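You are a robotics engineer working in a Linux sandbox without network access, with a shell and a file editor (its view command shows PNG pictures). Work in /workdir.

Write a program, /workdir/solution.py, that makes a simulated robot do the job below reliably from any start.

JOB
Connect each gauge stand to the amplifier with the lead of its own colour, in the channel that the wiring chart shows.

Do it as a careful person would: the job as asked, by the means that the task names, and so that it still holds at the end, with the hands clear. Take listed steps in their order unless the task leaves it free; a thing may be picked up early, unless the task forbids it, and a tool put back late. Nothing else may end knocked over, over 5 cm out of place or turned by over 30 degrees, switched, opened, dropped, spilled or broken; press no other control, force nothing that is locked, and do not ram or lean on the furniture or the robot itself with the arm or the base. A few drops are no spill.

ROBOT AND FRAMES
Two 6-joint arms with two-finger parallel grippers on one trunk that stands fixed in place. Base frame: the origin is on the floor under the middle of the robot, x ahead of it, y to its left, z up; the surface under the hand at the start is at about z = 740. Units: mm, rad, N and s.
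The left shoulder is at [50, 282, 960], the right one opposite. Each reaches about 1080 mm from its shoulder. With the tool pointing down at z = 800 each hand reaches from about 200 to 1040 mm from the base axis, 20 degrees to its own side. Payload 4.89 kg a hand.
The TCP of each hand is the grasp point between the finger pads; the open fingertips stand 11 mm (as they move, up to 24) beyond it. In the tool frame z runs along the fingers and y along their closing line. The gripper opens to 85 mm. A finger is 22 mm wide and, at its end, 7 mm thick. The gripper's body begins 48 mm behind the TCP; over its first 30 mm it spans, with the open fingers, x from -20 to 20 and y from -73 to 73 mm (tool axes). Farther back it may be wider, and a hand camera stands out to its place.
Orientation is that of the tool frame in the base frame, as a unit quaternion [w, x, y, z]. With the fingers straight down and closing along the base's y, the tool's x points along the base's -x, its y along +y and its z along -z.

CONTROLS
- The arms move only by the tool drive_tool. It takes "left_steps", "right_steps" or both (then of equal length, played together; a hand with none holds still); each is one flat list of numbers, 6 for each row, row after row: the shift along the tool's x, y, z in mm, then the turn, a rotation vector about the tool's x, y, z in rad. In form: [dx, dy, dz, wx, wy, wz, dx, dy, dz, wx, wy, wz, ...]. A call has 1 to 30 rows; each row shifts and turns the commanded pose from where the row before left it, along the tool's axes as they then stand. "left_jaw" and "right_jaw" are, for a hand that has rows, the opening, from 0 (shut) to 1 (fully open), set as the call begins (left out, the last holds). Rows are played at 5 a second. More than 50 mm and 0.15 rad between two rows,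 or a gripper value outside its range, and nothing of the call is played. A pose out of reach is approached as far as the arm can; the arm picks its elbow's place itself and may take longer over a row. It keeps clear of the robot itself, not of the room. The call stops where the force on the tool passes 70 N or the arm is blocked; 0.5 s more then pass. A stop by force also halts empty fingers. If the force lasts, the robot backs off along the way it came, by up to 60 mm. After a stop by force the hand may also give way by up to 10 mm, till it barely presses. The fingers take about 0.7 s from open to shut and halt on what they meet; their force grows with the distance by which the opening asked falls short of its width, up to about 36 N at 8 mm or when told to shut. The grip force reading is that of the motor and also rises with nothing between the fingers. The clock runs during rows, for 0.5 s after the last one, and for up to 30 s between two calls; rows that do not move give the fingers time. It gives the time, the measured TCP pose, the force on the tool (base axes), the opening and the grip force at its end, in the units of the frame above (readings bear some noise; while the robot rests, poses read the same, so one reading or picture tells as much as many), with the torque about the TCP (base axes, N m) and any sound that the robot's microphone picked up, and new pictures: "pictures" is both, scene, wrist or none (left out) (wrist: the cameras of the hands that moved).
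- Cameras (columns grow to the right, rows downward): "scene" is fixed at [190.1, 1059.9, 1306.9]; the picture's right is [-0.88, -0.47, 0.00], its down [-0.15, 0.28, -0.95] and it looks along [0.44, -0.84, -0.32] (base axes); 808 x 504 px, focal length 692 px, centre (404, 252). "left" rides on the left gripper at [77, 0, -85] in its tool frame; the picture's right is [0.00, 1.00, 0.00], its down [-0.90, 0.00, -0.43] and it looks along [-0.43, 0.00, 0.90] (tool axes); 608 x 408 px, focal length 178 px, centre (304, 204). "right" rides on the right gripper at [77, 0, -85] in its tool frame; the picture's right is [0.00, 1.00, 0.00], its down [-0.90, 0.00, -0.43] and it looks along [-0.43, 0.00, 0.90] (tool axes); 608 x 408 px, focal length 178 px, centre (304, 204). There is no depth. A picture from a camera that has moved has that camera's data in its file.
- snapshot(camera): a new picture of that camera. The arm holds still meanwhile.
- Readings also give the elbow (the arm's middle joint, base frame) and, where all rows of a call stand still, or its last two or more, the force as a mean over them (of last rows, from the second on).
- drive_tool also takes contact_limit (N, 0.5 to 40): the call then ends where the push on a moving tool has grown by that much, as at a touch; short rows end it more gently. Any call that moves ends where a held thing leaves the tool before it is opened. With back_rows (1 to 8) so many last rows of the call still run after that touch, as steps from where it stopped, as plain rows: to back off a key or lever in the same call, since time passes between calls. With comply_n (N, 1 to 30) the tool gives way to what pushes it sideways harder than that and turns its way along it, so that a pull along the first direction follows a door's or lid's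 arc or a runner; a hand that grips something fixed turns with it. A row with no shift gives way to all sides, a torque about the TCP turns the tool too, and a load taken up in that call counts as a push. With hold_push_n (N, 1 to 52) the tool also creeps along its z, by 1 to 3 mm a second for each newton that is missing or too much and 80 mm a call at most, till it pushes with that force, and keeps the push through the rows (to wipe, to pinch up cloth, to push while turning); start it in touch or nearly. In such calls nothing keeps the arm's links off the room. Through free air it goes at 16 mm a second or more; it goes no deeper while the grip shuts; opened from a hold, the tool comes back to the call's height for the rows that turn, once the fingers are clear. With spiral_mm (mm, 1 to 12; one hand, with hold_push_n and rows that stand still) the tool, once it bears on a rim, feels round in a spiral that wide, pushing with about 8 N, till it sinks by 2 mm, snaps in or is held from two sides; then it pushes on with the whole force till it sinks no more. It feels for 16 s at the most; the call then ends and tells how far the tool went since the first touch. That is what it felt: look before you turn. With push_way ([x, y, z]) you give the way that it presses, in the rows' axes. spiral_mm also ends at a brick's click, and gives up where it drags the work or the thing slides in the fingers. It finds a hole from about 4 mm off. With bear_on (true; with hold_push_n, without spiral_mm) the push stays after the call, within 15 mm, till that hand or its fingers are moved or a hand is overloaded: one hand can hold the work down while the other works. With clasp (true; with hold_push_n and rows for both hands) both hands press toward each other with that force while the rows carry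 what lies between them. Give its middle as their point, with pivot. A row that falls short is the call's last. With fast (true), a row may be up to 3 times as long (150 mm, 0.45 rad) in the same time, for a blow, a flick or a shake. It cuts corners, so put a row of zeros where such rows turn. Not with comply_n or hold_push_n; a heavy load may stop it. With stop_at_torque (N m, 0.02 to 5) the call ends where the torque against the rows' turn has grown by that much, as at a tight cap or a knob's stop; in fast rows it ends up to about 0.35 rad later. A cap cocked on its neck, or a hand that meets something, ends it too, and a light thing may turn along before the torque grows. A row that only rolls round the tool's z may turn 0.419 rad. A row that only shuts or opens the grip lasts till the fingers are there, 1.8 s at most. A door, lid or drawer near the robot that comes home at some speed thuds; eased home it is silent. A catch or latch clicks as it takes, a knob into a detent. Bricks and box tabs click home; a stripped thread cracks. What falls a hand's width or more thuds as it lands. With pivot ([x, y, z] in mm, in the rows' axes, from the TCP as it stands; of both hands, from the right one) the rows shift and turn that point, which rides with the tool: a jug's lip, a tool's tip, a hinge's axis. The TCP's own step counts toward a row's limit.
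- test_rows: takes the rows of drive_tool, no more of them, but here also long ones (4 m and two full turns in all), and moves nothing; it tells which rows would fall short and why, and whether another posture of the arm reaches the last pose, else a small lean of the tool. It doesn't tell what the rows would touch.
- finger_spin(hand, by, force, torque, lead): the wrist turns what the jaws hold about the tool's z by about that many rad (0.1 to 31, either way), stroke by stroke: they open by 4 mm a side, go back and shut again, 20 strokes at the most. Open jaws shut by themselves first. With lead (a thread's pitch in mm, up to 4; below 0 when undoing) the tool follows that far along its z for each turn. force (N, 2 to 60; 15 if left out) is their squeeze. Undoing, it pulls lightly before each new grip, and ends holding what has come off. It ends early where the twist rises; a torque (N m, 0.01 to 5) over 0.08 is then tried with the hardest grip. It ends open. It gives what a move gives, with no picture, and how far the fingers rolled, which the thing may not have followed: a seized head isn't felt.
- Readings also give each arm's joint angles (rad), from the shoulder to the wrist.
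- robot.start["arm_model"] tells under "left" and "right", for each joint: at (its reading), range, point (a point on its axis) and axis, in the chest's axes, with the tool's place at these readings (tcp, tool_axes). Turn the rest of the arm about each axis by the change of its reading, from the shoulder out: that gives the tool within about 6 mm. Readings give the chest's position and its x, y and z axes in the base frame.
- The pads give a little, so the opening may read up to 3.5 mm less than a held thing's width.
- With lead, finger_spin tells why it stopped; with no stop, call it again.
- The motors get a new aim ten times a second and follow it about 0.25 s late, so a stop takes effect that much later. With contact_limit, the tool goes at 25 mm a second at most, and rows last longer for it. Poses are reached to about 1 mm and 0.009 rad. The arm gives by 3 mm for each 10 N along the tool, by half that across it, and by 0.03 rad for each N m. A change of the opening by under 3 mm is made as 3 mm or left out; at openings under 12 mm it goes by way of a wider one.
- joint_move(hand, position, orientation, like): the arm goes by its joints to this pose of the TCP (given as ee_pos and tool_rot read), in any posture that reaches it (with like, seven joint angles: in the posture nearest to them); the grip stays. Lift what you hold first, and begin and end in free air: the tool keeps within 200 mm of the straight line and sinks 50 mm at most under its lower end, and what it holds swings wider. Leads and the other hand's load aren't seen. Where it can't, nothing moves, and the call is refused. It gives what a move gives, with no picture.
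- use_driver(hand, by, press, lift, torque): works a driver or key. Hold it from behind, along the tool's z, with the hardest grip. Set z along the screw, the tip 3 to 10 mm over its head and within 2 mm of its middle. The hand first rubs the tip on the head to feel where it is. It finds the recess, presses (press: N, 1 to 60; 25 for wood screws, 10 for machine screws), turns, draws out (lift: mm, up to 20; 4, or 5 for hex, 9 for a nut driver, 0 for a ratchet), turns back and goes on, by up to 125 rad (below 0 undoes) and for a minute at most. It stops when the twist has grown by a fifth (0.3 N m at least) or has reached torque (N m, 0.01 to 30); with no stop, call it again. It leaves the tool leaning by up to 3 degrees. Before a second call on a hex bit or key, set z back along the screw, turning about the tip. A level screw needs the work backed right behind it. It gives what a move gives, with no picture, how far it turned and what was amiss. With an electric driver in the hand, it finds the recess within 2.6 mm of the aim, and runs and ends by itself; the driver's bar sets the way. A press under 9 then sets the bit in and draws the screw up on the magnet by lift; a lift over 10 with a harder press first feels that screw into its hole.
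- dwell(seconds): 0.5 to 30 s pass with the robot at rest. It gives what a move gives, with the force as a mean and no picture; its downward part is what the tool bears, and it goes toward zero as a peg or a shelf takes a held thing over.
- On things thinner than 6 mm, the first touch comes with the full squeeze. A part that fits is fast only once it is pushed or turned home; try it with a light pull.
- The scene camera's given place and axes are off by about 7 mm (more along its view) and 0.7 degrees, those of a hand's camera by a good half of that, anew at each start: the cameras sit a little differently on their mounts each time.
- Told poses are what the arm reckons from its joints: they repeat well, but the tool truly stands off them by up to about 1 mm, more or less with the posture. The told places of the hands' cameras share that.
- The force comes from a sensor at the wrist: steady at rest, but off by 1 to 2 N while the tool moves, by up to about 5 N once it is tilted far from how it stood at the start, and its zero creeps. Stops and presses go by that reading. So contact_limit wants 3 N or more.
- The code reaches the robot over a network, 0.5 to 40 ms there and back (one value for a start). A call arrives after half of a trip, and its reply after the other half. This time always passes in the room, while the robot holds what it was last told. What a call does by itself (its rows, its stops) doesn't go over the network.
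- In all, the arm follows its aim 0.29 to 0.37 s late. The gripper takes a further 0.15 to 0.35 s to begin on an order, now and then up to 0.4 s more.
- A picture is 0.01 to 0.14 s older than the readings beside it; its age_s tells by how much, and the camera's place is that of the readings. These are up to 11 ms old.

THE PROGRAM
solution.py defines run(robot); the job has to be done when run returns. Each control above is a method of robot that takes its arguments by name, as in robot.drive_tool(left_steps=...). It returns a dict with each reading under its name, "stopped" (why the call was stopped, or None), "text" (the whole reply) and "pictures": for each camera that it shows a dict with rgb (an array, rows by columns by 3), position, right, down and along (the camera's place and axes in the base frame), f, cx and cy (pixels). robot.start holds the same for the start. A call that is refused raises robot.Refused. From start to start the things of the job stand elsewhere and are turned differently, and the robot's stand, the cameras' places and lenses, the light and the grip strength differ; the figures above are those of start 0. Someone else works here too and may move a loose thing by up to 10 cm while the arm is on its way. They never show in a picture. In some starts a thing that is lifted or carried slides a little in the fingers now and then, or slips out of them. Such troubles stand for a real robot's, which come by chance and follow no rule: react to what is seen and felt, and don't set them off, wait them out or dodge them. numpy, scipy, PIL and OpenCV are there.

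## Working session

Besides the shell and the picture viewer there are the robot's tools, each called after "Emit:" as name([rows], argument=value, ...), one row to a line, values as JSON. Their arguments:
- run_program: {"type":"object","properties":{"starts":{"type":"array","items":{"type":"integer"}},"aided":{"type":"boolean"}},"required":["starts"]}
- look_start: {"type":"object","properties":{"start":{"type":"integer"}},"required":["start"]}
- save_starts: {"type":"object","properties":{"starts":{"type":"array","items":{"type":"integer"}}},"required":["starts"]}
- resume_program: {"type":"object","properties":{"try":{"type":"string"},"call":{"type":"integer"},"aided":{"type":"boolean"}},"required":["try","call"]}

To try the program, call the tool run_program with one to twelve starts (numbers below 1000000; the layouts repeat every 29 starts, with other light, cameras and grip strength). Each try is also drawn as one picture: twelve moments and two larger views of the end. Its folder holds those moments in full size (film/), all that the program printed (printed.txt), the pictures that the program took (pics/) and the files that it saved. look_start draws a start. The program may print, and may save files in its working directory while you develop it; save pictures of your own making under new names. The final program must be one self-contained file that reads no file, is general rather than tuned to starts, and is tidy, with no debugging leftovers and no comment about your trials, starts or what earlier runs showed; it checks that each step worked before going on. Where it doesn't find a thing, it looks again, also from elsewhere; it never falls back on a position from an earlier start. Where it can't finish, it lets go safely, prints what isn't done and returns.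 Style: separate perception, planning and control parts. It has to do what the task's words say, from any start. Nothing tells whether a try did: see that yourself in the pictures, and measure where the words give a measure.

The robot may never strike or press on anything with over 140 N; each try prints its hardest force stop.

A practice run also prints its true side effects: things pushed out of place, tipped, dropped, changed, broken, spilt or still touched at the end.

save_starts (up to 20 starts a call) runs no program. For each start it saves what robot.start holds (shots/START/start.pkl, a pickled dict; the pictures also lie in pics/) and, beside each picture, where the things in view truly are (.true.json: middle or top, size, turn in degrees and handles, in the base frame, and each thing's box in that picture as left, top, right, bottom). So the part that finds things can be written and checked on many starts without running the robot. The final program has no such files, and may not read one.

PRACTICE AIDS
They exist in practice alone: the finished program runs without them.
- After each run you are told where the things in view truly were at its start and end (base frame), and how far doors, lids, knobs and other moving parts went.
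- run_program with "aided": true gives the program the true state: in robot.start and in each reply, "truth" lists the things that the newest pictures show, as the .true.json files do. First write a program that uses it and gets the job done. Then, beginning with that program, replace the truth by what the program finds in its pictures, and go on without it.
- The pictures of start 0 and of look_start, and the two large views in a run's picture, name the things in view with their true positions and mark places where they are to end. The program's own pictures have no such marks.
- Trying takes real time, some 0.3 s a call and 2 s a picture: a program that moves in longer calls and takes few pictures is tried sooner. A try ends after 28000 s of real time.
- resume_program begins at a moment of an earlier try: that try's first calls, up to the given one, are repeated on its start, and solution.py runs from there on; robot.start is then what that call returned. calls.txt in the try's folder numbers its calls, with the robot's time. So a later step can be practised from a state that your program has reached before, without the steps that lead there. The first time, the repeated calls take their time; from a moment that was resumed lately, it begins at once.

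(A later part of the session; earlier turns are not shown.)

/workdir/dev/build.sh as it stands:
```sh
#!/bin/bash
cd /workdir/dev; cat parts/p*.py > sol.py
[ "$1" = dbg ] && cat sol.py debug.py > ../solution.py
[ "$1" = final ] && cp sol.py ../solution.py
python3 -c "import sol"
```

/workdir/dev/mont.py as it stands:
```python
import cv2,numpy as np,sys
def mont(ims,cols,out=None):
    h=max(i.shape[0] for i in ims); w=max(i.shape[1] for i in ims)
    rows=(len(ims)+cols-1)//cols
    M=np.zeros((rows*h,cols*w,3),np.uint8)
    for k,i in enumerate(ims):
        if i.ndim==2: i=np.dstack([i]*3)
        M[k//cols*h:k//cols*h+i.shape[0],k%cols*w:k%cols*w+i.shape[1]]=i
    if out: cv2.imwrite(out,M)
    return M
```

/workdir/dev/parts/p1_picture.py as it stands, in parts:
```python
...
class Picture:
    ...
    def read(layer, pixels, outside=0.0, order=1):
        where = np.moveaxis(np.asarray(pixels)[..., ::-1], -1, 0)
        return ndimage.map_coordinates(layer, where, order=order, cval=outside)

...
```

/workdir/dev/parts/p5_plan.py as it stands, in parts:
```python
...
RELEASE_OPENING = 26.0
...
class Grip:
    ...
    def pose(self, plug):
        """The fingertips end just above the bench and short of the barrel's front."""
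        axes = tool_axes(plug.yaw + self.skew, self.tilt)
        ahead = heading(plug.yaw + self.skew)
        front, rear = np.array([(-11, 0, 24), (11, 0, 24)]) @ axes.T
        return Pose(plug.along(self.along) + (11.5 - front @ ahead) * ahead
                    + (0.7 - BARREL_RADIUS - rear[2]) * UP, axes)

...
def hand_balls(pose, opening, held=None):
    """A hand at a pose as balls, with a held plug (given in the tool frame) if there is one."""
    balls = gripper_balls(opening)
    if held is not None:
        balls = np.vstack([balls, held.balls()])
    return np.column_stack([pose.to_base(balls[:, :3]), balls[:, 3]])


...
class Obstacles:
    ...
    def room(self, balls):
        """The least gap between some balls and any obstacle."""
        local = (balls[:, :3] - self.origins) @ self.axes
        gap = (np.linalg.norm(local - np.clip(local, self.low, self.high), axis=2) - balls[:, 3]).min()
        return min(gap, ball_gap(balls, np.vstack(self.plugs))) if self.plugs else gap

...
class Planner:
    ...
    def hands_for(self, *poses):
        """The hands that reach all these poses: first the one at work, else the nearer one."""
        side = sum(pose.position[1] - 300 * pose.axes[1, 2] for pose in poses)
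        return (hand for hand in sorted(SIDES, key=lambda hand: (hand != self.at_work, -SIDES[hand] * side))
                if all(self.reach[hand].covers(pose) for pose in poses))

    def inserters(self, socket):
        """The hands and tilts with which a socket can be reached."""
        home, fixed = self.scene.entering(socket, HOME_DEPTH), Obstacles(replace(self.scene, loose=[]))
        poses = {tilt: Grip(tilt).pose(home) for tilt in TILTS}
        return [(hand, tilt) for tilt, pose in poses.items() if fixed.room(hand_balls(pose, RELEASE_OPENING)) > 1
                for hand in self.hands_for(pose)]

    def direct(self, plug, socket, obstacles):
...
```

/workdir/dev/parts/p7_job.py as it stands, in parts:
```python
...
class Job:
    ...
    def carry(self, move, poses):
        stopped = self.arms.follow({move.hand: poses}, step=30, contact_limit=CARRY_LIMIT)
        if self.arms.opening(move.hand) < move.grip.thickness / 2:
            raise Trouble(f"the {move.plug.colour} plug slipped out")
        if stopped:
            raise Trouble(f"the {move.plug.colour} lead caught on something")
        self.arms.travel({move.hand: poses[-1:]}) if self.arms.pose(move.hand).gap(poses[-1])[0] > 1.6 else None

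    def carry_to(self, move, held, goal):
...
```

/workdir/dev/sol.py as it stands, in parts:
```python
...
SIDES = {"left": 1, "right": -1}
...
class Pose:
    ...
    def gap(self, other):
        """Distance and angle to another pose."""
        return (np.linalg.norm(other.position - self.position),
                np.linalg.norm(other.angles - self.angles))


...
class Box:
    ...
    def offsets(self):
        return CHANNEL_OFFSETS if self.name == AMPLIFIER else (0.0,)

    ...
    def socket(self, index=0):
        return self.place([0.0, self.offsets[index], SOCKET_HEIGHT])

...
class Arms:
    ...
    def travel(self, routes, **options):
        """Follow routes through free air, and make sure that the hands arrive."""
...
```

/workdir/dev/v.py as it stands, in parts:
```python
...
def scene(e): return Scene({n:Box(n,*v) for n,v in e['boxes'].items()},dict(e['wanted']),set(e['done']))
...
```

```bash
cd /workdir/dev; cat parts/p1_picture.py parts/p2_boxes.py parts/p4_plugs.py
```

```text
# ----------------------------------------------------------------------------
# Perception: pictures
# ----------------------------------------------------------------------------

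class Picture:
    """A hand camera's picture, white-balanced, with its projection.

    mount is the camera's live correction: a shift and a turn in its own axes.
    """

    def __init__(self, data, hand, tool, opening, mount):
        self.hand, self.tool, self.opening, self.mount = hand, tool, opening, mount
        self.told_position = np.array(data["position"], float)
        told = np.array([data["right"], data["down"], data["along"]], float)
        self.told_axes = Rotation.from_matrix(told).as_matrix()
        self.f = data["f"]
        self.middle = np.array([data["cx"], data["cy"]]) - 0.5
        self.rgb = self._balanced(np.asarray(data["rgb"], np.float32))
        self.bright = self.rgb.max(axis=2)
        self.pale = self.rgb.min(axis=2)
        self.colour, self.chroma = self._colours()
        self.clear = self._not_gripper()

    @staticmethod
    def _balanced(rgb):
        """Scale the channels so that the grey bench and walls come out as 1."""
        pixels = cv2.blur(rgb, (5, 5))[::4, ::4].reshape(-1, 3)
        high = pixels.max(axis=1)
        greyish = high - pixels.min(axis=1) < 0.3 * high
        lit = greyish & (high >= np.percentile(high[greyish], 65))
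        return rgb / np.median(pixels[lit], axis=0).astype(np.float32)

    def _colours(self):
        """For each lead colour: how surely a pixel has it, and how much of it."""
        smooth = cv2.GaussianBlur(self.rgb, (0, 0), 0.6)
        hue = cv2.cvtColor(cv2.GaussianBlur(self.rgb, (0, 0), 0.8), cv2.COLOR_RGB2HSV)[..., 0]
        spread = smooth.max(axis=2) - smooth.min(axis=2)
        vivid = np.clip((spread / (smooth.max(axis=2) + 0.15) - 0.09) / 0.16, 0, 1)
        colour, chroma = {}, {}
        for name, middle in HUES.items():
            off = np.abs((hue - middle + 180) % 360 - 180)
            window = np.clip(((24 if name in ("red", "yellow") else 40) - off) / 8, 0, 1)
            colour[name], chroma[name] = vivid * window, spread * window
        return colour, chroma

    def _not_gripper(self):
        balls = gripper_balls(round(self.opening))
        pixels, depth = self.project(self.tool.to_base(balls[:, :3]))
        slack = 2.5 if self.mount.any() else 7.0
        mask = np.ones(self.bright.shape, np.float32)
        for (u, v), z, radius in zip(pixels, depth, balls[:, 3]):
            if z > radius + 10:
                cv2.circle(mask, (round(u), round(v)), round((radius + slack) * self.f / z), 0, -1)
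        mask[round(self.middle[1] + 0.6 * self.f):] = 0
        return mask

    def frame(self, mount=None):
        """The camera's place and its axes (rows: right, down, along)."""
        mount = self.mount if mount is None else mount
        return (self.told_position + mount[:3] @ self.told_axes,
                turn_matrix(mount[3:]) @ self.told_axes)

    @property
    def eye(self):
        return self.frame()[0]

    def project(self, points, mount=None):
        position, axes = self.frame(mount)
        local = (np.asarray(points) - position) @ axes.T
        depth = local[..., 2]
        pixels = local[..., :2] * self.f / np.maximum(depth, 1.0)[..., None] + self.middle
        return pixels, depth

    def ray(self, pixels):
        flat = (np.asarray(pixels, float) - self.middle) / self.f
        return np.concatenate([flat, np.ones_like(flat[..., :1])], axis=-1) @ self.frame()[1]

    def on_level(self, pixels, height):
        ray = self.ray(pixels)
        return self.eye + ray * ((height - self.eye[2]) / ray[..., 2:])

    @staticmethod
    def read(layer, pixels, outside=0.0, order=1):
        where = np.moveaxis(np.asarray(pixels)[..., ::-1], -1, 0)
        return ndimage.map_coordinates(layer, where, order=order, cval=outside)

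    def sample(self, layer, points):
        return self.read(layer, self.project(points)[0])

    def hull_mask(self, points, grow=0):
        """The pixels that the convex hull of some points covers."""
        mask = np.zeros(self.bright.shape, np.uint8)
        pixels, depth = self.project(points)
        if (depth > 10).sum() >= 3:
            hull = cv2.convexHull(np.clip(pixels[depth > 10], -5000, 5000).round().astype(np.int32))
            cv2.fillConvexPoly(mask, hull, 1)
            if grow:
                cv2.polylines(mask, [hull], True, 1, 2 * grow + 1)
        return mask > 0


def polish(score, start, steps, rounds=60):
    """Climb to the nearest peak of score; steps gives the scale of each unknown."""
    steps = np.asarray(steps, float)
    simplex = np.vstack([np.zeros(len(steps)), np.eye(len(steps))])
    best = optimize.minimize(lambda x: -score(start + x * steps), simplex[0], method="Nelder-Mead",
                             options={"initial_simplex": simplex, "xatol": 0.03, "fatol": 1e-4,
                                      "maxfev": rounds * len(steps)})
    return start + best.x * steps, -best.fun


# ----------------------------------------------------------------------------
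# Perception: stands, amplifier and sockets
# ----------------------------------------------------------------------------

def box_pattern(picture, name):
    """What a box looks like: groups of (layer, points in its own frame, weight)."""
    if name == AMPLIFIER:
        dark = np.clip((0.95 - picture.bright) / 0.3, 0, 1) * picture.clear
        white = np.clip((picture.pale - 0.7) / 0.25, 0, 1) * picture.clear
        rows = (50, 62, 74, 86, 96)
        meters = [y + d for y in CHANNEL_OFFSETS for d in (-7, 0, 7)]
        strips = [y + d for y in (-50, 0, 50) for d in (-6, 0, 6)] + [-98, -93, 93, 98]
        return [(dark, lattice(rows, meters, [72]), 0.4),
                (white, lattice(rows, strips, [72]), 0.3),
                (white, lattice([7, 35], range(-95, 96, 10), [72]), 0.3)]
    paint = picture.colour[name] * picture.clear
    label = (1 - picture.colour[name]) * np.clip(picture.pale / 0.35, 0, 1) * picture.clear
    across = range(-32, 33, 8)
    around = np.vstack([lattice([-6], across, [0]), lattice(range(10, 101, 15), [-47, 47], [70])])
    frame = np.vstack([lattice([0], across, [6]), lattice([0], [-34, 34], [10, 15, 20, 25])])
    return [(paint, lattice([0], across, [29, 36, 55, 63]), 0.25),
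            (paint, np.vstack([lattice([8, 18], across, [70]),
                               lattice(range(30, 101, 10), [-32, -26, 26, 32], [70])]), 0.25),
            (paint, frame, 0.2),
            (label, lattice([0], range(-27, 28, 6), [12, 17, 22]), 0.3),
            (paint, around, -0.3)]


def pattern_scores(picture, pattern, places):
    """How well a pattern fits at each of the places (rows of x, y, yaw)."""
    cos, sin = np.cos(places[:, 2:]), np.sin(places[:, 2:])
    total = 0.0
    for layer, points, weight in pattern:
        ahead, left, height = points.T
        world = np.stack(np.broadcast_arrays(places[:, :1] + cos * ahead - sin * left,
                                             places[:, 1:2] + sin * ahead + cos * left,
                                             BENCH + height), axis=-1)
        total = total + weight * picture.sample(layer, world).mean(axis=1)
    return total


def box_seeds(picture, name):
    """Rough places of the front face, from blobs of paint or from the dark meters."""
    if name == AMPLIFIER:
        spots = lattice(np.arange(680, 1030, 9), np.arange(-330, 331, 7), rad(1) * np.arange(-24, 25, 12))
        thinned = [(layer, points[::4], weight) for layer, points, weight in box_pattern(picture, name)]
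        scores = pattern_scores(picture, thinned, spots)
        seeds = []
        for spot in spots[np.argsort(-scores)[:60], :2]:
            if all(np.linalg.norm(spot - other) > 20 for other in seeds):
                seeds.append(spot)
        return seeds[:4]
    solid = cv2.morphologyEx((picture.colour[name] * picture.clear > 0.5).astype(np.uint8),
                             cv2.MORPH_OPEN, np.ones((5, 5), np.uint8))
    _, _, stats, centres = cv2.connectedComponentsWithStats(solid)
    seeds = []
    for index in 1 + np.argsort(-stats[1:, cv2.CC_STAT_AREA])[:5]:
        spot = picture.on_level(centres[index], BENCH + 55)
        if picture.ray(centres[index])[2] < 0 and 600 < spot[0] < 1150 and abs(spot[1]) < 750:
            seeds.append(spot[:2] - [20, 0])
    return seeds[:2]


def find_box(picture, name):
    """The best fit of a stand or the amplifier in one picture: (box, score)."""
    pattern = box_pattern(picture, name)
    reach = 12 if name == AMPLIFIER else 48
    shifts = np.arange(-reach, reach + 1, 6)
    best = (None, 0.0)
    for x, y in box_seeds(picture, name):
        places = lattice(x + shifts, y + shifts, rad(1) * np.arange(-40, 41, 10))
        start = places[np.argmax(pattern_scores(picture, pattern, places))]
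        place, score = polish(lambda p: pattern_scores(picture, pattern, p[None])[0], start, (3, 3, 0.08))
        if score > best[1]:
            best = (Box(name, *place), score)
    return best


def find_boxes(pictures, names, least=0.7):
    """The named boxes that the pictures show, each from its best picture."""
    found = {}
    for name in names:
        fits = [(*find_box(picture, name), picture) for picture in pictures]
        ranked = [(score - np.linalg.norm(box.socket() - picture.eye) / 3000, index)
                  for index, (box, score, picture) in enumerate(fits) if score > least]
        if ranked:
            found[name] = fits[max(ranked)[1]][0]
    return found


def find_socket(picture, box, index, window, between_fingers=False):
    """The pixel of a socket's black disc within window mm of its place, or None."""
    sight = picture.eye - box.socket(index)
    distance = np.linalg.norm(sight)
    if distance > 430 or -sight @ heading(box.yaw) < 0.42 * distance:
        return None
    step = 0.4
    marks = np.arange(-window - 10, window + 10 + step, step)
    up, left = np.meshgrid(marks, marks, indexing="ij")
    pixels, _ = picture.project(box.place(
        np.stack([0 * up, box.offsets[index] + left, SOCKET_HEIGHT + up], axis=-1)))
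    patch = picture.read(picture.bright, pixels)
    core = cv2.GaussianBlur(patch, (0, 0), 1.7 / step)
    ring = [np.roll(core, (round(7.5 / step * math.sin(a)), round(7.5 / step * math.cos(a))), (0, 1))
            for a in np.arange(8) * math.pi / 4]
    contrast = 1 - core / (np.sort(ring, axis=0)[1] + 0.02)
    contrast[np.hypot(up, left) > window] = 0
    if not between_fingers:
        contrast[cv2.erode(picture.read(picture.clear, pixels), np.ones((31, 31))) < 0.99] = 0
    peak = np.unravel_index(np.argmax(contrast), contrast.shape)
    if contrast[peak] < 0.3:
        return None
    spot = np.array([up[peak], left[peak]])
    level = core[peak] / (1 - contrast[peak])
    darkness = np.clip(0.5 * (level + core[peak]) + 0.1 * level - patch, 0, None)
    for _ in range(4):
        weight = darkness * np.clip(5.5 - np.hypot(up - spot[0], left - spot[1]), 0, 1)
        spot = np.array([(weight * up).sum(), (weight * left).sum()]) / weight.sum()
    return picture.project(box.place([0, box.offsets[index] + spot[1], SOCKET_HEIGHT + spot[0]]))[0]


def socket_offset(picture, box, index):
    """How far left of and above its supposed place a socket shows between the fingers, or None."""
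    pixel = find_socket(picture, box, index, 5, between_fingers=True)
    if pixel is None:
        return None
    eye, ray = box.local(picture.eye), picture.ray(pixel) @ level_axes(box.yaw)
    return (eye - ray * eye[0] / ray[0])[1:] - [box.offsets[index], SOCKET_HEIGHT]


def sight_sockets(pictures, boxes, filled, window):
    """Every empty socket that the pictures show: (picture, box name, index, pixel)."""
    sightings = []
    for picture, box in itertools.product(pictures, boxes.values()):
        for index in range(len(box.offsets)):
            pixel = None if (box.name, index) in filled else find_socket(picture, box, index, window)
            if pixel is not None:
                sightings.append((picture, box.name, index, pixel))
    return sightings


def calibrate(pictures, boxes, mounts, filled):
    """Adjust camera mounts and boxes together till all socket sightings agree.

    Changes boxes and mounts in place; gives the sightings that fit.
    """
    hands, names = list(mounts), list(boxes)
    rough = np.array([(box.x, box.y, box.yaw) for box in boxes.values()])
    doubt = [np.repeat([5, 0.01], 3) * (0.05 if mount.any() else 1) for mount in mounts.values()]
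    spread = np.r_[np.ravel(doubt), np.tile([15, 15, 0.1], len(names)), np.full(3 * len(pictures), 0.35)]
    centre = np.r_[np.ravel(list(mounts.values())), rough.ravel(), np.zeros(3 * len(pictures))]

    def unpack(x):
        placed = x[12:12 + rough.size].reshape(-1, 3)
        return (dict(zip(hands, x[:12].reshape(2, 6))),
                {name: Box(name, *place) for name, place in zip(names, placed)},
                x[12 + rough.size:].reshape(-1, 3))

    def misses(x, sightings):
        mount, box, play = unpack(x)
        out = []
        for picture, slack in zip(pictures, play):
            own = [s for s in sightings if s[0] is picture]
            if own:
                points = np.array([box[name].socket(index) for _, name, index, _ in own]) + slack
                out.append(picture.project(points, mount[picture.hand])[0] - [s[3] for s in own])
        return np.vstack(out)

    def residuals(x, sightings, noise):
        miss = misses(x, sightings) / noise
        size = np.linalg.norm(miss, axis=1, keepdims=True) + 1e-9
        return np.r_[(miss * np.sqrt(4 * np.log1p(size ** 2 / 4)) / size).ravel(), (x - centre) / spread]

    x, good = centre.copy(), []
    for window, noise in ((16, 2.0), (8, 0.5), (3, 0.15)):
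        sightings = sight_sockets(pictures, boxes, filled, window)
        if not sightings:
            break
        x = optimize.least_squares(residuals, x, x_scale=spread, args=(sightings, noise), max_nfev=25).x
        mount, box, _ = unpack(x)
        boxes.update(box)
        for hand in hands:
            mounts[hand][:] = mount[hand]
        good = [s for s, miss in zip(sightings, misses(x, sightings)) if np.linalg.norm(miss) < 0.7]
    return good


def stand_yaw(pictures, stand):
    """A stand's turn about its socket, from the edges of its label and its top."""
    across, depths = np.arange(-27, 28, 3.0), np.arange(12, 100, 4.0)
    # Each edge: points on it and the way across it toward the paint.
    label = [(lattice([0], across, [24.7]), (0, 0, 1)), (lattice([0], across, [9.7]), (0, 0, -1))]
    yaws = stand.yaw + rad(0.25) * np.arange(-60, 61)
    scores = np.zeros(len(yaws))
    for picture in pictures:
        eye = stand.local(picture.eye)
        distance = np.linalg.norm(eye - [0, 0, SOCKET_HEIGHT])
        if distance > 420 or -eye[0] < 0.4 * distance:
            continue
        edges = list(label)
        for side in (1, -1):
            if side * eye[1] < 0:
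                edges.append((lattice(depths, [side * 38], [68]), (0, -side, 0)))
        paint = picture.colour[stand.name]
        for points, way in edges:
            step = np.array(way) * 1.1 * distance / picture.f
            tones = []
            for yaw in yaws:
                turned = replace(stand, yaw=yaw)
                inner, outer = (picture.project(turned.place(points + s * step))[0] for s in (1, -1))
                seen = picture.read(picture.clear, outer) * picture.read(picture.clear, inner)
                change = picture.read(picture.pale, outer) - picture.read(picture.pale, inner)
                tones.append((seen * np.clip(change, 0, None) * picture.read(paint, inner)).sum())
            scores += np.array(tones) / distance
    return yaws[np.argmax(ndimage.gaussian_filter1d(scores, 3))] if scores.any() else stand.yaw


# ----------------------------------------------------------------------------
# Perception: plugs and cords
# ----------------------------------------------------------------------------

LEAD_CHROMA = {"red": 0.7, "yellow": 0.55, "green": 0.3, "blue": 0.55}
MAP_STEP = 2.0
HIDDEN = 255


def lead_paint(picture, colour):
    """How much of each pixel a lead of this colour fills."""
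    return np.clip(picture.chroma[colour] / LEAD_CHROMA[colour], 0, 1)


def bench_view(picture, boxes, seated=()):
    """The pixels in which neither the gripper, a box nor a seated plug hides the bench."""
    shown = picture.clear > 0
    for box in boxes.values():
        for low, high in box.blocks():
            shown &= ~picture.hull_mask(box.place(lattice(*zip(low, high))), grow=2)
    for plug in seated:
        shown &= ~picture.hull_mask(barrel_rims(plug), grow=3)
    return shown.astype(np.float32)


def plug_pattern(picture, colour, shown):
    """What a lying plug looks like: groups of (layer, points in its own frame, weight)."""
    paint = lead_paint(picture, colour) * shown
    others = np.max([picture.colour[name] for name in HUES if name != colour], axis=0) * shown
    dark = np.clip((0.75 - picture.bright) / 0.4, 0, 1) * (1 - paint) * shown
    level = [BARREL_RADIUS]
    return [(np.maximum(paint, 0.4 * others), lattice(range(-14, 15, 7), [-4.5, 0, 4.5], level), 0.75),
            (paint, lattice([-12, -4, 4, 12], [-11.5, 11.5], level), -0.5),
            (paint, lattice([25, 30, 36, 42], [-2, 2], level), -0.4),
            (paint, lattice([-24], [-7, 7], level), -0.2),
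            (dark, lattice([-25, -23], [0], level), 0.15),
            (ndimage.maximum_filter(paint, 3), lattice([-34, -39], [0], [6]), 0.2)]


def barrel_rims(plug):
    """Points round both ends of a more or less level plug's barrel."""
    angles = np.arange(24) * math.pi / 12
    across = heading(plug.yaw + math.pi / 2)
    rim = np.outer(np.cos(angles), across) + np.outer(np.sin(angles), np.cross(plug.axis, across))
    return (plug.along(np.array([[-BARREL_HALF], [BARREL_HALF]])) + BARREL_RADIUS * rim).reshape(-1, 3)


def outline_score(picture, paint, plug):
    """How sharply the paint ends along the outline that this plug's barrel would have."""
    pixels, _ = picture.project(barrel_rims(plug))
    hull = cv2.convexHull(pixels.astype(np.float32))[:, 0]
    edges = np.roll(hull, -1, axis=0) - hull
    lengths = np.linalg.norm(edges, axis=1)
    outward = edges[:, ::-1] * [1, -1] / np.maximum(lengths, 1e-6)[:, None]
    points = hull + np.multiply.outer((np.arange(6) + 0.5) / 6, edges)
    step = picture.read(paint, points - 1.3 * outward) - picture.read(paint, points + 1.3 * outward)
    return (step.mean(axis=0) * lengths).sum() / lengths.sum()


def fit_lying_plug(picture, colour, pattern, seed, reach):
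    """The plug that fits best within reach mm of a seed point on the bench."""
    shifts = np.arange(-reach, reach + 1, 3)
    places = lattice(seed[0] + shifts, seed[1] + shifts, np.arange(-12, 12) * math.pi / 12)
    start = places[np.argmax(pattern_scores(picture, pattern, places))]
    paint = pattern[1][0]

    def likeness(place):
        return pattern_scores(picture, pattern, place[None])[0]

    place, _ = polish(lambda p: likeness(p) + outline_score(picture, paint, lying_plug(colour, *p)),
                      start, (1.5, 1.5, 0.08), rounds=25)
    return lying_plug(colour, *place, likeness(place))


class BenchView:
    """Pictures of the bench taken while nothing moved, and what they show together."""

    def __init__(self, boxes, seated):
        self.boxes, self.seated = boxes, seated
        self.pictures, self.shown, self.cords = [], [], []
        xs, ys = np.arange(480, 1000, MAP_STEP), np.arange(-700, 700, MAP_STEP)
        self.grid = lattice(xs, ys, [BENCH + BARREL_RADIUS]).reshape(len(xs), len(ys), 3)

    def add(self, picture):
        self.pictures.append(picture)
        self.shown.append(bench_view(picture, self.boxes, self.seated))

    def plugs(self, colour, least=0.62):
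        """The lying plugs of a colour, the surest first."""
        fits = []
        for picture, shown in zip(self.pictures, self.shown):
            pattern = plug_pattern(picture, colour, shown)
            pixels, depth = picture.project(self.grid)
            mass = cv2.GaussianBlur(picture.read(pattern[1][0], pixels) * (depth > 20), (0, 0), 6 / MAP_STEP)
            peaks = np.argwhere((mass == ndimage.maximum_filter(mass, 11)) & (mass > 0.3))
            for cell in sorted(peaks, key=lambda c: -mass[tuple(c)])[:6]:
                plug = fit_lying_plug(picture, colour, pattern, self.grid[tuple(cell)], 9)
                if plug.score > least:
                    fits.append((plug.score - np.linalg.norm(plug.centre - picture.eye) / 1500, plug))
        found = []
        for _, plug in sorted(fits, key=lambda fit: -fit[0]):
            if all(np.linalg.norm(plug.centre - other.centre) > 12 for other in found):
                found.append(plug)
        return found

    def mark_cords(self, loose):
        """Note for each pixel the colours of cord that it shows or may hide, one bit each."""
        self.cords = []
        for picture, shown in zip(self.pictures, self.shown):
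            bits = np.zeros(shown.shape, np.uint8)
            for bit, colour in enumerate(HUES):
                paint = lead_paint(picture, colour) > 0.22
                for plug in loose:
                    if plug.colour == colour:
                        paint &= ~picture.hull_mask(barrel_rims(plug), grow=3)
                bits |= paint.astype(np.uint8) << bit
            self.cords.append(np.where(shown > 0, bits, HIDDEN))

    def _agreed(self, points):
        """The bits that all pictures have at these points."""
        agreed = np.full(points.shape[:-1], HIDDEN)
        for picture, bits in zip(self.pictures, self.cords):
            pixels, depth = picture.project(points)
            agreed &= np.where(depth > 20, picture.read(bits, pixels, outside=HIDDEN, order=0), HIDDEN)
        return agreed

    def cords_over(self, points):
        """For points of the bench: whether a cord lies on them, or hangs above them."""
        agreed = self._agreed(points[..., None, :] * [1, 1, 0] + np.outer(BENCH + np.arange(3, 52, 6), UP))
        return ((agreed > 0) & (agreed < HIDDEN)).any(axis=-1)

    def bare(self):
        """A map of the cells where plain bench shows and no cord is."""
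        plain = np.zeros(self.grid.shape[:2], bool)
        for picture, shown in zip(self.pictures, self.shown):
            pixels, depth = picture.project(self.grid * [1, 1, 0] + BENCH * UP)
            plain |= (picture.read(picture.pale * shown, pixels) > 0.62) & (depth > 20)
        return plain & ~self.cords_over(self.grid)

    def cells(self, points):
        cells = np.round((points[..., :2] - self.grid[0, 0, :2]) / MAP_STEP).astype(int)
        return tuple(np.moveaxis(np.clip(cells, 0, np.array(self.grid.shape[:2]) - 1), -1, 0))


def boot_slide(picture, plug, reach):
    """How far along its axis a plug's black boot shows from its supposed place, and how clearly."""
    dark = np.clip((0.65 - picture.bright) / 0.3, 0, 1) * (1 - picture.colour[plug.colour])
    side = np.cross(plug.axis, picture.eye - plug.along(BOOT_END))
    side /= np.linalg.norm(side)
    slides = np.arange(-reach, reach + 0.1, 0.25)

    def mean(layer, first, last):
        line = plug.along(slides[:, None] + np.linspace(first, last, 12)) + 3.2 * np.cross(side, plug.axis)
        return np.mean([picture.sample(layer, line + aside * side) for aside in (-1, 0, 1)], axis=(0, 2))

    scores = (mean(dark, BOOT_END, -BARREL_HALF) - 0.5 * mean(dark, BOOT_END - 5, BOOT_END)
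              + 0.5 * (mean(picture.colour[plug.colour], -BARREL_HALF, -BARREL_HALF + 8) - 1))
    return slides[np.argmax(scores)], scores.max()
```

```bash
cd /workdir/dev; cat debug.py n.py v.py t7.py; ls ../runs | tail -30
```

```text
# ---- development logging ----
import pickle, sys, time, traceback
_F=open('notes.txt','w'); _LOG=[]; _T0=time.time(); _J=[]; _TRUTH={}
def _n(*a): print(*a,file=_F,flush=True)
def _r(v,k=1): return np.round(np.asarray(v,float),k).tolist()
def _pl(p): return '%s(%.0f,%.0f,%.0f|%.2f)'%(p.colour[0],*p.centre[:2],np.degrees(p.yaw),p.score)
def _mv(m): return 'None' if m is None else '%s->%s %s t%.0f s%.0f a%.0f o%d c%.0f%s'%(_pl(m.plug),m.socket[0][0]+str(m.socket[1]+1),m.hand[0].upper(),np.degrees(m.grip.tilt),np.degrees(m.grip.skew),m.grip.along,m.grip.opening,m.cost,'' if m.spot is None else ' RELAY'+_pl(m.spot))
def _who():
    f=sys._getframe(2); out=[]
    while f:
        if isinstance(f.f_locals.get('self'),Job) and f.f_code.co_name not in ('step','work','make','<lambda>'): out.append(f.f_code.co_name)
        f=f.f_back
    return '/'.join(out[::-1])
_play=Arms.play; _calls=[0]
def _p(self,paths,opening=None,**o):
    self.readings.pop('heard',None); s=_play(self,paths,opening,**o); _calls[0]+=1; R=self.readings
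    _n('   #%d t%.1f rt%.0f %s'%(_calls[0],R['time'],time.time()-_T0,_who()),*['%s%s F%s w%.1f e%.1f/%.3f'%(h[0].upper(),_r(R[h+'_ee_pos']),_r(R[h+'_force']),R[h+'_grip_width'],*self.pose(h).gap(self.aims[h])) for h in paths],R.get('heard') or '',(s or '')[:150])
    return s
Arms.play=_p
def _look(self,hand):
    rep=self.robot.snapshot(camera=hand); data=rep['pictures'][hand]; _calls[0]+=1
    sc=_J[0].scene
    _LOG.append(dict(call=_calls[0],who=_who(),hand=hand,tool=(self.pose(hand).position,self.pose(hand).axes),opening=self.opening(hand),mount=self.mounts[hand].copy(),
        data=dict(data,rgb=cv2.imencode('.png',np.asarray(data['rgb']))[1]),truth=rep.get('truth'),boxes={n:(b.x,b.y,b.yaw) for n,b in sc.boxes.items()},done=set(sc.done),wanted=dict(sc.wanted)))
    _n('   #%d pic%d %s %s'%(_calls[0],len(_LOG)-1,hand,_who()))
    return Picture(data,hand,self.pose(hand),self.opening(hand),self.mounts[hand])
Arms.look=_look
def _wrap(owner,name,show):
    f=getattr(owner,name) if owner else globals()[name]
    def g(*a,**k):
        t=time.process_time(); r=f(*a,**k); _n(name,'[%.1fs]'%(time.process_time()-t),show(r,*a)); return r
    setattr(owner,name,g) if owner else globals().__setitem__(name,g)
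_wrap(Planner,'next_move',lambda r,s,k:'lim%d '%k+_mv(r)+'   of '+' '.join(map(_pl,s.scene.loose)))
_wrap(Planner,'move_for',lambda r,*a:_mv(r))
_wrap(None,'boot_slide',lambda r,p,pl,*a:(pl.colour,_r(r,2)))
_wrap(None,'socket_offset',lambda r,*a:r if r is None else _r(r))
_wrap(None,'wiring_from',lambda r,x:(r,len(x)))
_wrap(None,'calibrate',lambda r,p,b,m,f:({n[0]:sum(s[1]==n for s in r) for n in b},[_r(v[:3]) for v in m.values()]))
_wrap(Job,'survey',lambda r,j:{n[0]:_r([b.x,b.y,np.degrees(b.yaw)]) for n,b in j.scene.boxes.items()})
_wrap(Planner,'brace',lambda r,*a:r and (_r(r.position,0),_r(np.degrees(r.angles),0)))
_ti=Trouble.__init__
def _tr(self,*a): _ti(self,*a); _n('TROUBLE',*a)
Trouble.__init__=_tr
_ji=Job.__init__
def _j(self,robot): _ji(self,robot); _J.append(self)
Job.__init__=_j
_run=run
def run(robot):
    try: _run(robot)
    except Exception: _n(traceback.format_exc()); raise
    finally: pickle.dump(_LOG,open('log.pkl','wb'))
import sys,re,glob
# compact view of notes: n.py RUN [from_call to_call] -> every drive line in that range
for d in sorted(glob.glob('/workdir/runs/'+sys.argv[1])):
    print('==',d[14:]); lo,hi=map(int,sys.argv[2:4]) if len(sys.argv)>3 else (0,-1); acc=[]; call=0; pic=''
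    for l in open(d+'/notes.txt'):
        l=l.rstrip(); m=re.match(r'\s+#(\d+) (\S+) (\S+) (\S*)',l)
        if m:
            call=int(m[1])
            if m[2].startswith('pic'): pic=m[2]
            if lo<=call<=hi: print(re.sub(r' rt\d+|stopped in|\(\w+ hand\)','',l.strip())[:140])
            elif hi<0 and not m[2].startswith('pic') and m[4].split('/')[-1] in('push','find_mouth'):
                f=re.search(r'F\[([^]]*)\]',l)[1].split(','); acc.append('%.0f'%-float(f[0])+('!' if 'stopped' in l else '')+('S' if 'snap' in l else ''))
            continue
        if hi>=0 and not lo<=call<=hi: continue
        if acc: print('     F',' '.join(acc)); acc=[]
        l=re.sub(r' \[[\d.]+s\]','',l)
        if l.startswith('next_move') and hi<0: l=l.split('   of')[0]
        if l.startswith(('calibrate','wiring')) and hi<0: continue
        print('#%d %s'%(call,pic),l[:170])
    if acc: print('     F',' '.join(acc))
import pickle,sys,glob
from sol import *
from mont import mont
def load(run):
    d=glob.glob('/workdir/runs/'+run)[0]; return pickle.load(open(d+'/log.pkl','rb'))
def pic(e):
    return Picture(dict(e['data'],rgb=cv2.imdecode(e['data']['rgb'],-1)),e['hand'],Pose(*e['tool']),e['opening'],e['mount'])
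def scene(e): return Scene({n:Box(n,*v) for n,v in e['boxes'].items()},dict(e['wanted']),set(e['done']))
def bgr(p,g=190): return np.clip(p.rgb[...,::-1]*g,0,255).astype(np.uint8)
def crop(p,c,w,h,k,marks=()):
    M=np.array([[-k,0,k*(c[0]+w/2)],[0,-k,k*(c[1]+h/2)]],float)
    im=cv2.warpAffine(bgr(p,230),M,(int(w*k),int(h*k)),flags=cv2.INTER_CUBIC)
    for m in marks:
        q=M@np.r_[m,1]; cv2.circle(im,(round(q[0]),round(q[1])),2,(255,0,255),-1)
    return im
def label(im,t): im=np.ascontiguousarray(im); cv2.putText(im,str(t),(3,14),0,.5,(255,255,255),1); return im
if __name__=='__main__':
    L=load(sys.argv[1]); ims=[label(bgr(pic(L[int(k)]))[::-1,::-1],'%s %s'%(k,L[int(k)]['who'])) for k in sys.argv[2:]]
    mont(ims,2,'/workdir/dev/m0.png')
from v import *
import time,truth
def _pl(p): return '%s(%.0f,%.0f,%.0f|%.2f)'%(p.colour[0],*p.centre[:2],np.degrees(p.yaw),p.score)
def _mv(m): return 'None' if m is None else '%s->%s %s t%.0f s%.0f a%.0f o%d c%.0f%s'%(_pl(m.plug),m.socket[0][0]+str(m.socket[1]+1),m.hand[0].upper(),np.degrees(m.grip.tilt),np.degrees(m.grip.skew),m.grip.along,m.grip.opening,m.cost,'' if m.spot is None else ' RELAY'+_pl(m.spot))
st=truth.start(0); reach={h:Reach(st['arm_model'][h],st['chest position'],st['chest axes']) for h in SIDES}
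def setup(L,ks):
    sc=scene(L[ks[0]]); sc.bench=BenchView(sc.boxes,sc.seated())
    for k in ks: sc.bench.add(pic(L[k]))
    sc.loose=[p for c in HUES if sc.free_sockets(c) for p in sc.bench.plugs(c)[:len(sc.free_sockets(c))]]
    sc.bench.mark_cords(sc.loose); return sc,Planner(sc,reach)
if __name__=='__main__':
  for run in ('010_start0','010_start16'):
    L=load(run)
    for k,e in enumerate(L[:60]):
        if e['who']=='line_up':
            p=pic(e); g=Grip(p.tool.angles[1]); pl=lying_plug('red',0,0,0); h=pl.in_tool(g.pose(pl)).in_base(p.tool)
            print(run,k,max([(np.round(boot_slide(p,replace(h,colour=c),12)[::-1],2).tolist(),c) for c in HUES]))
        if e['who'].startswith('choose') and e['hand']=='left' and run=='010_start16':
            t=time.time(); sc,pl=setup(L,[k,k+1]); t1=time.time(); m=pl.next_move(3); print(run,k,_mv(m),'%.1f %.1f'%(t1-t,time.time()-t1))
    for i in range(4):
        for h in SIDES:
            sc=scene(L[20]); pl=Planner(sc,reach); o='left' if h=='right' else 'right'; t=time.time()
            r=pl.brace((AMPLIFIER,i),o,h,Grip(rad(20)).pose(sc.entering((AMPLIFIER,i),14))); print(i,h,r and (sc.boxes[AMPLIFIER].local(r.position).round(),np.degrees(r.angles).round()),'%.1f'%(time.time()-t))
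002_start1
004_start0
005_start0
006_start0
008_start13
008_start16
008_start2
008_start22
008_start30
008_start8
009_start0
010_start0
010_start16
```

View /workdir/start0/pics/000_scene.png

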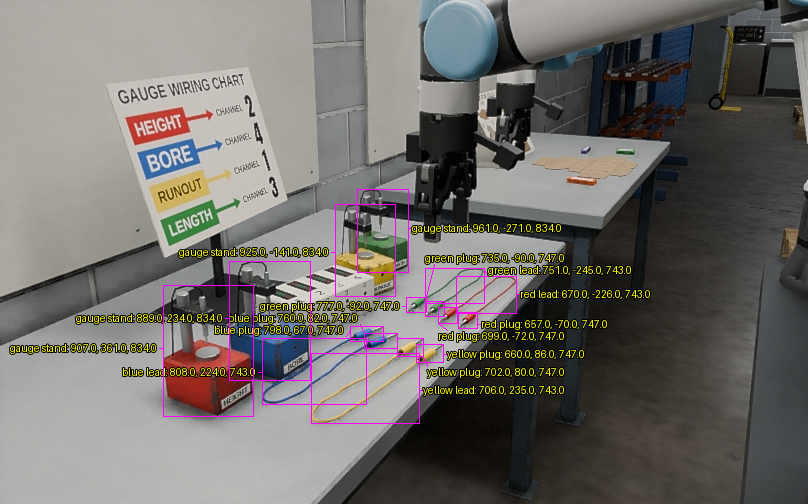

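```bash
cd /workdir/dev; python3 - <<'E'
import re
p='parts/p5_plan.py'; s=open(p).read()
s=s.replace('''        return [(hand, tilt) for tilt, pose in poses.items() if fixed.room(hand_balls(pose, RELEASE_OPENING)) > 1
                for hand in self.hands_for(pose)]
''','''        options = [(hand, tilt) for tilt, pose in poses.items() if fixed.room(hand_balls(pose, RELEASE_OPENING)) > 1
                   for hand in self.hands_for(pose)]
        # A channel is for the hand on its side: that leaves room for the other to hold the amplifier.
        side = self.scene.boxes[socket[0]].offsets[socket[1]]
        return [(hand, tilt) for hand, tilt in options if SIDES[hand] * side >= 0] or options
''')
open(p,'w').write(s)
p='parts/p7_job.py'; s=open(p).read()
s=s.replace('''        self.arms.travel({move.hand: poses[-1:]}) if self.arms.pose(move.hand).gap(poses[-1])[0] > 1.6 else None
''','''        if self.arms.pose(move.hand).gap(poses[-1])[0] > 1.6:
            self.arms.travel({move.hand: poses[-1:]})
''')
open(p,'w').write(s)
E
./build.sh dbg; python3 t7.py 2>&1 | tail -32
```

```text
0 left (array([82., -4., 98.]), array([40., 35., -0.])) 0.1
0 right None 0.0
1 left (array([82., -4., 98.]), array([40., 35., -0.])) 0.1
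1 right None 0.1
2 left (array([ 82., -16.,  98.]), array([40., 35., -0.])) 0.1
2 right (array([82., -9., 98.]), array([-65.,  35.,   0.])) 0.1
3 left None 0.1
3 right (array([81.,  2., 98.]), array([-40.,  35.,   0.])) 0.1
010_start16 12 g(846,-59,85|0.98)->a3 R t35 s-25 a0 o40 c56 1.3 0.2
010_start16 15 b(840,141,-85|0.99)->b1 L t28 s34 a0 o46 c70 1.3 1.3
010_start16 18 ([0.79, -4.0], 'blue')
010_start16 29 b(794,125,-62|1.02)->b1 L t20 s0 a0 o29 c0 1.4 1.3
010_start16 32 ([0.87, -2.0], 'blue')
010_start16 33 b(752,70,-44|1.07)->a4 R t20 s0 a0 o29 c0 1.3 0.3
010_start16 36 b(752,70,-43|1.08)->a4 R t20 s0 a0 o29 c213 1.3 0.2
010_start16 39 b(752,69,-44|1.07)->a4 R t20 s0 a0 o29 c400 1.4 0.4
010_start16 42 ([0.83, 4.0], 'green')
010_start16 43 g(775,-73,72|1.00)->a3 R t20 s0 a0 o29 c0 1.5 0.1
010_start16 46 ([0.82, -1.0], 'green')
010_start16 47 b(752,69,-43|1.07)->a4 R t20 s0 a0 o29 c200 1.2 0.2
010_start16 51 b(751,67,-47|1.06)->a4 R t20 s0 a0 o29 c0 1.2 0.0
010_start16 54 ([0.84, -0.25], 'yellow')
010_start16 55 b(751,67,-48|1.07)->a4 R t20 s0 a0 o29 c0 1.3 0.0
010_start16 58 ([0.87, -0.25], 'blue')
0 left (array([81., -3., 98.]), array([40., 35., -0.])) 0.1
0 right None 0.1
1 left (array([81., -3., 98.]), array([40., 35., -0.])) 0.1
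1 right None 0.1
2 left None 0.1
2 right (array([81.,  3., 98.]), array([-40.,  35.,   0.])) 0.1
3 left None 0.1
3 right (array([81.,  3., 98.]), array([-40.,  35.,   0.])) 0.1
```

Emit:
run_program(starts=[0,16], aided=true)

```text
start 0: the program ran to its end; ended at 439 s after 233 calls; force stops 0; side effects: none; picture: runs/011_start0/film.png
truly, at the start (base frame, mm): red lead middle [670.0, -226.0, 743.0]; red plug middle [657.0, -70.0, 747.0], turned 3.0 degrees; red plug middle [699.0, -72.0, 747.0], turned 3.0 degrees; blue lead middle [808.0, 224.0, 743.0]; blue plug middle [760.0, 82.0, 747.0], turned -19.0 degrees; blue plug middle [798.0, 67.0, 747.0], turned 157.0 degrees; yellow lead middle [706.0, 235.0, 743.0]; yellow plug middle [660.0, 86.0, 747.0], turned 164.0 degrees; yellow plug middle [702.0, 80.0, 747.0], turned -5.0 degrees; green lead middle [751.0, -245.0, 743.0]; green plug middle [735.0, -90.0, 747.0], turned 5.0 degrees; green plug middle [777.0, -92.0, 747.0], turned 175.0 degrees; gauge stand middle [925.0, -141.0, 834.0], turned -109.0 degrees; gauge stand middle [961.0, -271.0, 834.0], turned -101.0 degrees; gauge stand middle [889.0, 234.0, 834.0], turned -94.0 degrees; gauge stand middle [907.0, 361.0, 834.0], turned -93.0 degrees
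truly, at the end (base frame, mm): red lead middle [762.0, 181.0, 784.0]; red plug middle [865.0, 82.0, 785.0], turned -51.0 degrees; red plug middle [844.0, 365.0, 785.0], turned -116.0 degrees; blue lead middle [772.0, 148.0, 767.0]; blue plug middle [844.0, -16.0, 785.0], turned -102.0 degrees; blue plug middle [826.0, 238.0, 785.0], turned -93.0 degrees; yellow lead middle [763.0, 61.0, 769.0]; yellow plug middle [876.0, 131.0, 785.0], turned 87.0 degrees; green lead middle [773.0, -60.0, 784.0]; green plug middle [854.0, 33.0, 785.0], turned 65.0 degrees; green plug middle [899.0, -258.0, 785.0], turned 75.0 degrees
All four stands are connected.

start 16: the program ran to its end; ended at 597 s after 347 calls; force stops 0; side effects: none; picture: runs/011_start16/film.png
truly, at the start (base frame, mm): red lead middle [729.0, -155.0, 743.0]; red plug middle [725.0, 1.0, 747.0], turned -1.0 degrees; red plug middle [767.0, -3.0, 747.0], turned 0.0 degrees; blue lead middle [809.0, 285.0, 743.0]; blue plug middle [799.0, 130.0, 747.0], turned 10.0 degrees; blue plug middle [841.0, 133.0, 747.0], turned -178.0 degrees; yellow lead middle [706.0, 318.0, 743.0]; yellow plug middle [705.0, 162.0, 747.0], turned -179.0 degrees; yellow plug middle [747.0, 168.0, 747.0], turned 12.0 degrees; green lead middle [813.0, -201.0, 743.0]; green plug middle [804.0, -46.0, 747.0], turned 2.0 degrees; green plug middle [846.0, -49.0, 747.0], turned 173.0 degrees; gauge stand middle [929.0, 224.0, 834.0], turned -79.0 degrees; gauge stand middle [964.0, 349.0, 834.0], turned -99.0 degrees; gauge amplifier middle [932.0, 48.0, 776.0], turned -89.0 degrees
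truly, at the end (base frame, mm): red lead middle [757.0, 222.0, 760.0]; red plug middle [901.0, 358.0, 785.0], turned -62.0 degrees; red plug middle [868.0, 69.0, 785.0], turned 58.0 degrees; blue lead middle [761.0, 49.0, 773.0]; blue plug middle [873.0, -31.0, 785.0], turned -91.0 degrees; blue plug middle [867.0, 211.0, 785.0], turned -80.0 degrees; yellow lead middle [745.0, -2.0, 763.0]; yellow plug middle [884.0, -132.0, 785.0], turned -90.0 degrees; yellow plug middle [866.0, 119.0, 785.0], turned -90.0 degrees; green lead middle [830.0, -143.0, 780.0]; green plug middle [918.0, -233.0, 785.0], turned -97.0 degrees; green plug middle [872.0, 19.0, 785.0], turned -85.0 degrees
Trying again: the green lead caught on something.
Trying again: the yellow plug did not snap home.
All four stands are connected.
```

```bash
cd /workdir/dev; python3 n.py '011_*'
```

```text
== 011_start0
#15 pic9 survey {'a': [866.5, 54.9, -12.5], 'r': [850.6, 363.6, -3.8], 'y': [871.1, -124.2, -18.3], 'g': [905.3, -260.4, -11.3], 'b': [832.6, 235.9, -3.3]}
#21 pic13 next_move lim3 g(776,-103,88|0.95)->g1 R t20 s0 a0 o29 c0
#24 pic14 move_for g(777,-101,88|1.08)->g1 R t20 s0 a0 o29 c0
#29 pic15 boot_slide ('green', [-1.25, 0.85])
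#31 pic16 boot_slide ('green', [0.25, 0.82])
#31 pic16 socket_offset [-0.0, 0.2]
     F 1 0 0 2 5 16 13 12 12S 3
#46 pic18 next_move lim3 g(735,-128,86|0.98)->a3 R t20 s0 a0 o29 c200
#49 pic19 move_for g(736,-127,85|1.08)->a3 R t20 s0 a0 o29 c0
#54 pic20 boot_slide ('green', [-1.5, 0.84])
#56 pic21 boot_slide ('green', [-0.25, 0.84])
#56 pic21 socket_offset [0.3, -0.2]
     F 1 1 3 6 13 15 15 16 16S 4
#72 pic23 next_move lim3 b(802,77,-113|0.90)->b1 L t13 s15 a0 o35 c34
#75 pic24 move_for b(801,73,-111|1.02)->b1 L t13 s15 a0 o35 c34
#80 pic25 boot_slide ('blue', [-2.0, 0.68])
#82 pic26 boot_slide ('blue', [0.75, 0.73])
#82 pic26 socket_offset [0.1, -0.1]
     F -0 -0 -0 2 4 16 13 13S 2
#96 pic28 next_move lim3 b(740,110,-90|0.97)->a4 R t20 s15 a0 o35 c22
#99 pic29 move_for b(740,108,-89|1.05)->a4 R t13 s0 a0 o29 c12
#104 pic30 boot_slide ('blue', [-1.25, 0.71])
#106 pic31 boot_slide ('blue', [0.0, 0.76])
#106 pic31 socket_offset [0.0, 0.1]
     F 1 -0 0 1 2 6 6 13 16 2
#116 pic31 brace ([946.0, 40.0, 838.0], [-40.0, 35.0, 0.0])
     F 17 18 17 18S -3
#133 pic33 next_move lim3 y(703,88,-100|0.90)->a1 L t28 s0 a0 o29 c6
#137 pic34 move_for y(702,86,-100|1.06)->a1 L t28 s0 a0 o29 c6
#142 pic35 boot_slide ('yellow', [-2.5, 0.61])
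#144 pic36 boot_slide ('yellow', [0.5, 0.63])
#144 pic36 socket_offset [-0.4, -0.1]
     F -0 -0 3 4 10 15 11 11 11 11S 1
#160 pic38 next_move lim3 y(660,92,-95|0.94)->y1 L t20 s0 a0 o29 c0
#163 pic39 move_for y(660,89,-95|1.07)->y1 L t20 s0 a0 o29 c0
#168 pic40 boot_slide ('yellow', [-1.75, 0.6])
#170 pic41 boot_slide ('yellow', [0.25, 0.64])
#170 pic41 socket_offset [-0.3, 0.2]
     F 0 3 5 17 16 16S 1
#182 pic43 next_move lim3 r(656,-81,87|0.97)->a2 L t20 s0 a0 o29 c0
#185 pic44 move_for r(655,-79,87|1.08)->a2 L t20 s0 a0 o29 c0
#190 pic45 boot_slide ('red', [-1.5, 0.68])
#192 pic46 boot_slide ('red', [0.25, 0.73])
#192 pic46 socket_offset [0.1, 0.1]
     F 1 3 6 14 18 16 16 17 16 16S 2
#208 pic48 next_move lim3 r(757,-106,11|0.93)->r1 L t20 s0 a0 o29 c0
#211 pic49 move_for r(758,-106,11|1.10)->r1 L t20 s0 a0 o29 c0
#216 pic50 boot_slide ('red', [-2.5, 0.78])
#218 pic51 boot_slide ('red', [0.25, 0.8])
#218 pic51 socket_offset [-0.2, -0.1]
     F 0 -0 -0 1 7 13 14 14 13 13S 3
== 011_start16
#15 pic9 survey {'a': [875.6, 46.7, 0.8], 'r': [907.8, 356.9, -9.0], 'y': [884.0, -129.7, -0.6], 'g': [925.8, -234.0, -6.9], 'b': [873.5, 213.1, 10.2]}
#23 pic13 next_move lim3 g(846,-59,85|0.99)->a3 R t35 s-25 a0 o40 c56
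#27 pic14 move_for g(846,-58,84|1.01)->a3 R t35 s-25 a0 o40 c56
#32 pic15 boot_slide ('green', [-3.25, 0.8])
#34 pic16 boot_slide ('green', [2.0, 0.74])
#34 pic16 socket_offset [0.1, 0.1]
     F 2 2 6 6 12 11 12S 4
#47 pic18 next_move lim3 g(798,-5,49|0.97)->g1 R t20 s0 a0 o29 c0
#50 pic19 move_for g(802,-2,47|0.84)->g1 R t20 s0 a0 o29 c0
#55 pic20 boot_slide ('green', [-6.5, 0.85])
#56 pic20 TROUBLE the green lead caught on something
#57 pic20 TROUBLE the green lead caught on something
#61 pic22 next_move lim3 g(767,72,90|1.04)->g1 R t20 s-15 a0 o35 c22
#64 pic23 move_for g(768,74,89|1.06)->g1 R t20 s0 a0 o29 c0
#69 pic24 boot_slide ('green', [-1.75, 0.84])
#71 pic25 boot_slide ('green', [-0.25, 0.82])
#71 pic25 socket_offset [-0.6, -0.1]
     F 2 2 5 8 18 17 17S 5
#84 pic27 next_move lim3 b(840,141,-85|0.99)->b1 L t28 s34 a0 o46 c70
#88 pic28 move_for b(840,140,-85|1.08)->b1 L t28 s34 a0 o46 c57
#93 pic29 boot_slide ('blue', [-1.75, 0.84])
#95 pic30 boot_slide ('blue', [0.25, 0.85])
#95 pic30 socket_offset [0.1, 0.2]
     F -0 0 2 5 16 14 15 14S 2
#109 pic32 next_move lim3 b(797,137,-75|1.01)->a4 L t20 s0 a0 o29 c120 RELAYb(772,60,-75|0.00)
#112 pic33 move_for b(797,136,-75|1.07)->a4 L t20 s0 a0 o29 c120 RELAYb(772,60,-75|0.00)
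#124 pic35 next_move lim3 b(771,57,-64|1.05)->a4 R t20 s0 a0 o29 c0
#128 pic36 move_for b(772,56,-64|1.08)->a4 R t20 s0 a0 o29 c0
#133 pic37 boot_slide ('blue', [-0.25, 0.79])
#135 pic38 boot_slide ('blue', [-0.25, 0.82])
#135 pic38 socket_offset [-1.1, 0.4]
     F 2 2 2 3! 3 2 4! 2 2 3 9 19 2
#148 pic38 brace ([957.0, 50.0, 838.0], [-40.0, 35.0, 0.0])
     F 22 17 19 24 29 23 24 24 26 24 23S 1
#175 pic40 next_move lim3 y(746,177,-81|0.93)->a1 L t20 s25 a-6 o40 c44
#178 pic41 move_for y(746,176,-82|1.06)->a1 L t20 s25 a-6 o40 c44
#183 pic42 boot_slide ('yellow', [1.0, 0.77])
#185 pic43 boot_slide ('yellow', [-0.25, 0.78])
#185 pic43 socket_offset [-1.9, -0.4]
     F 0 3 5 9 16 14 14 13 14 14S 2
#201 pic45 next_move lim3 y(750,57,-18|1.01)->y1 L t20 s0 a0 o22 c14
#204 pic46 move_for y(752,56,-17|1.01)->y1 L t20 s0 a0 o22 c14
#209 pic47 boot_slide ('yellow', [-1.5, 0.79])
#211 pic48 boot_slide ('yellow', [0.0, 0.78])
#211 pic48 socket_offset [-0.1, -0.1]
     F -0 -1 -1 0 4 12 12 17 22 25 25 28 32 34 35 35 36 35 23 -4
#233 pic48 TROUBLE the yellow plug did not snap home
#248 pic58 survey {'a': [876.3, 43.7, 0.7], 'r': [907.9, 356.8, -8.9], 'y': [894.9, -132.5, 0.4], 'g': [926.9, -235.0, -6.1], 'b': [874.0, 212.8, 10.6]}
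#251 pic60 next_move lim3 r(744,-8,87|0.91)->a2 R t20 s0 a33 o14 c170 RELAYr(772,20,87|0.00)
#254 pic61 move_for r(744,-9,88|1.05)->a2 R t20 s0 a33 o14 c170 RELAYr(772,20,88|0.00)
#266 pic63 next_move lim3 r(772,21,89|1.01)->a2 L t20 s0 a0 o29 c0
#269 pic64 move_for r(772,22,88|1.08)->a2 L t20 s0 a0 o29 c0
#274 pic65 boot_slide ('red', [-1.75, 0.81])
#276 pic66 boot_slide ('red', [0.25, 0.83])
#276 pic66 socket_offset [0.2, -0.1]
     F -0 0 2 4 13 16 14 14 14 15S 4
#292 pic68 next_move lim3 None
#292 pic68 next_move lim25 r(710,44,70|1.02)->r1 L t20 s-180 a38 o21 c174 RELAYr(712,120,70|0.00)
#295 pic69 move_for r(706,36,68|0.99)->r1 L t20 s-180 a33 o21 c169 RELAYr(748,20,68|0.00)
#306 pic71 next_move lim3 r(696,51,86|0.88)->r1 R t20 s0 a33 o21 c156 RELAYr(712,120,86|0.00)
#310 pic72 move_for r(697,51,87|0.99)->r1 R t20 s0 a33 o21 c156 RELAYr(712,120,87|0.00)
#321 pic74 next_move lim3 r(711,118,87|1.05)->r1 L t20 s0 a0 o29 c0
#325 pic75 move_for r(711,122,87|1.07)->r1 L t20 s0 a0 o29 c0
#330 pic76 boot_slide ('red', [-2.25, 0.83])
#332 pic77 boot_slide ('red', [0.25, 0.81])
#332 pic77 socket_offset [0.0, 0.3]
     F -1 -0 -0 1 5 15 22 16 16 18 16S 0
```

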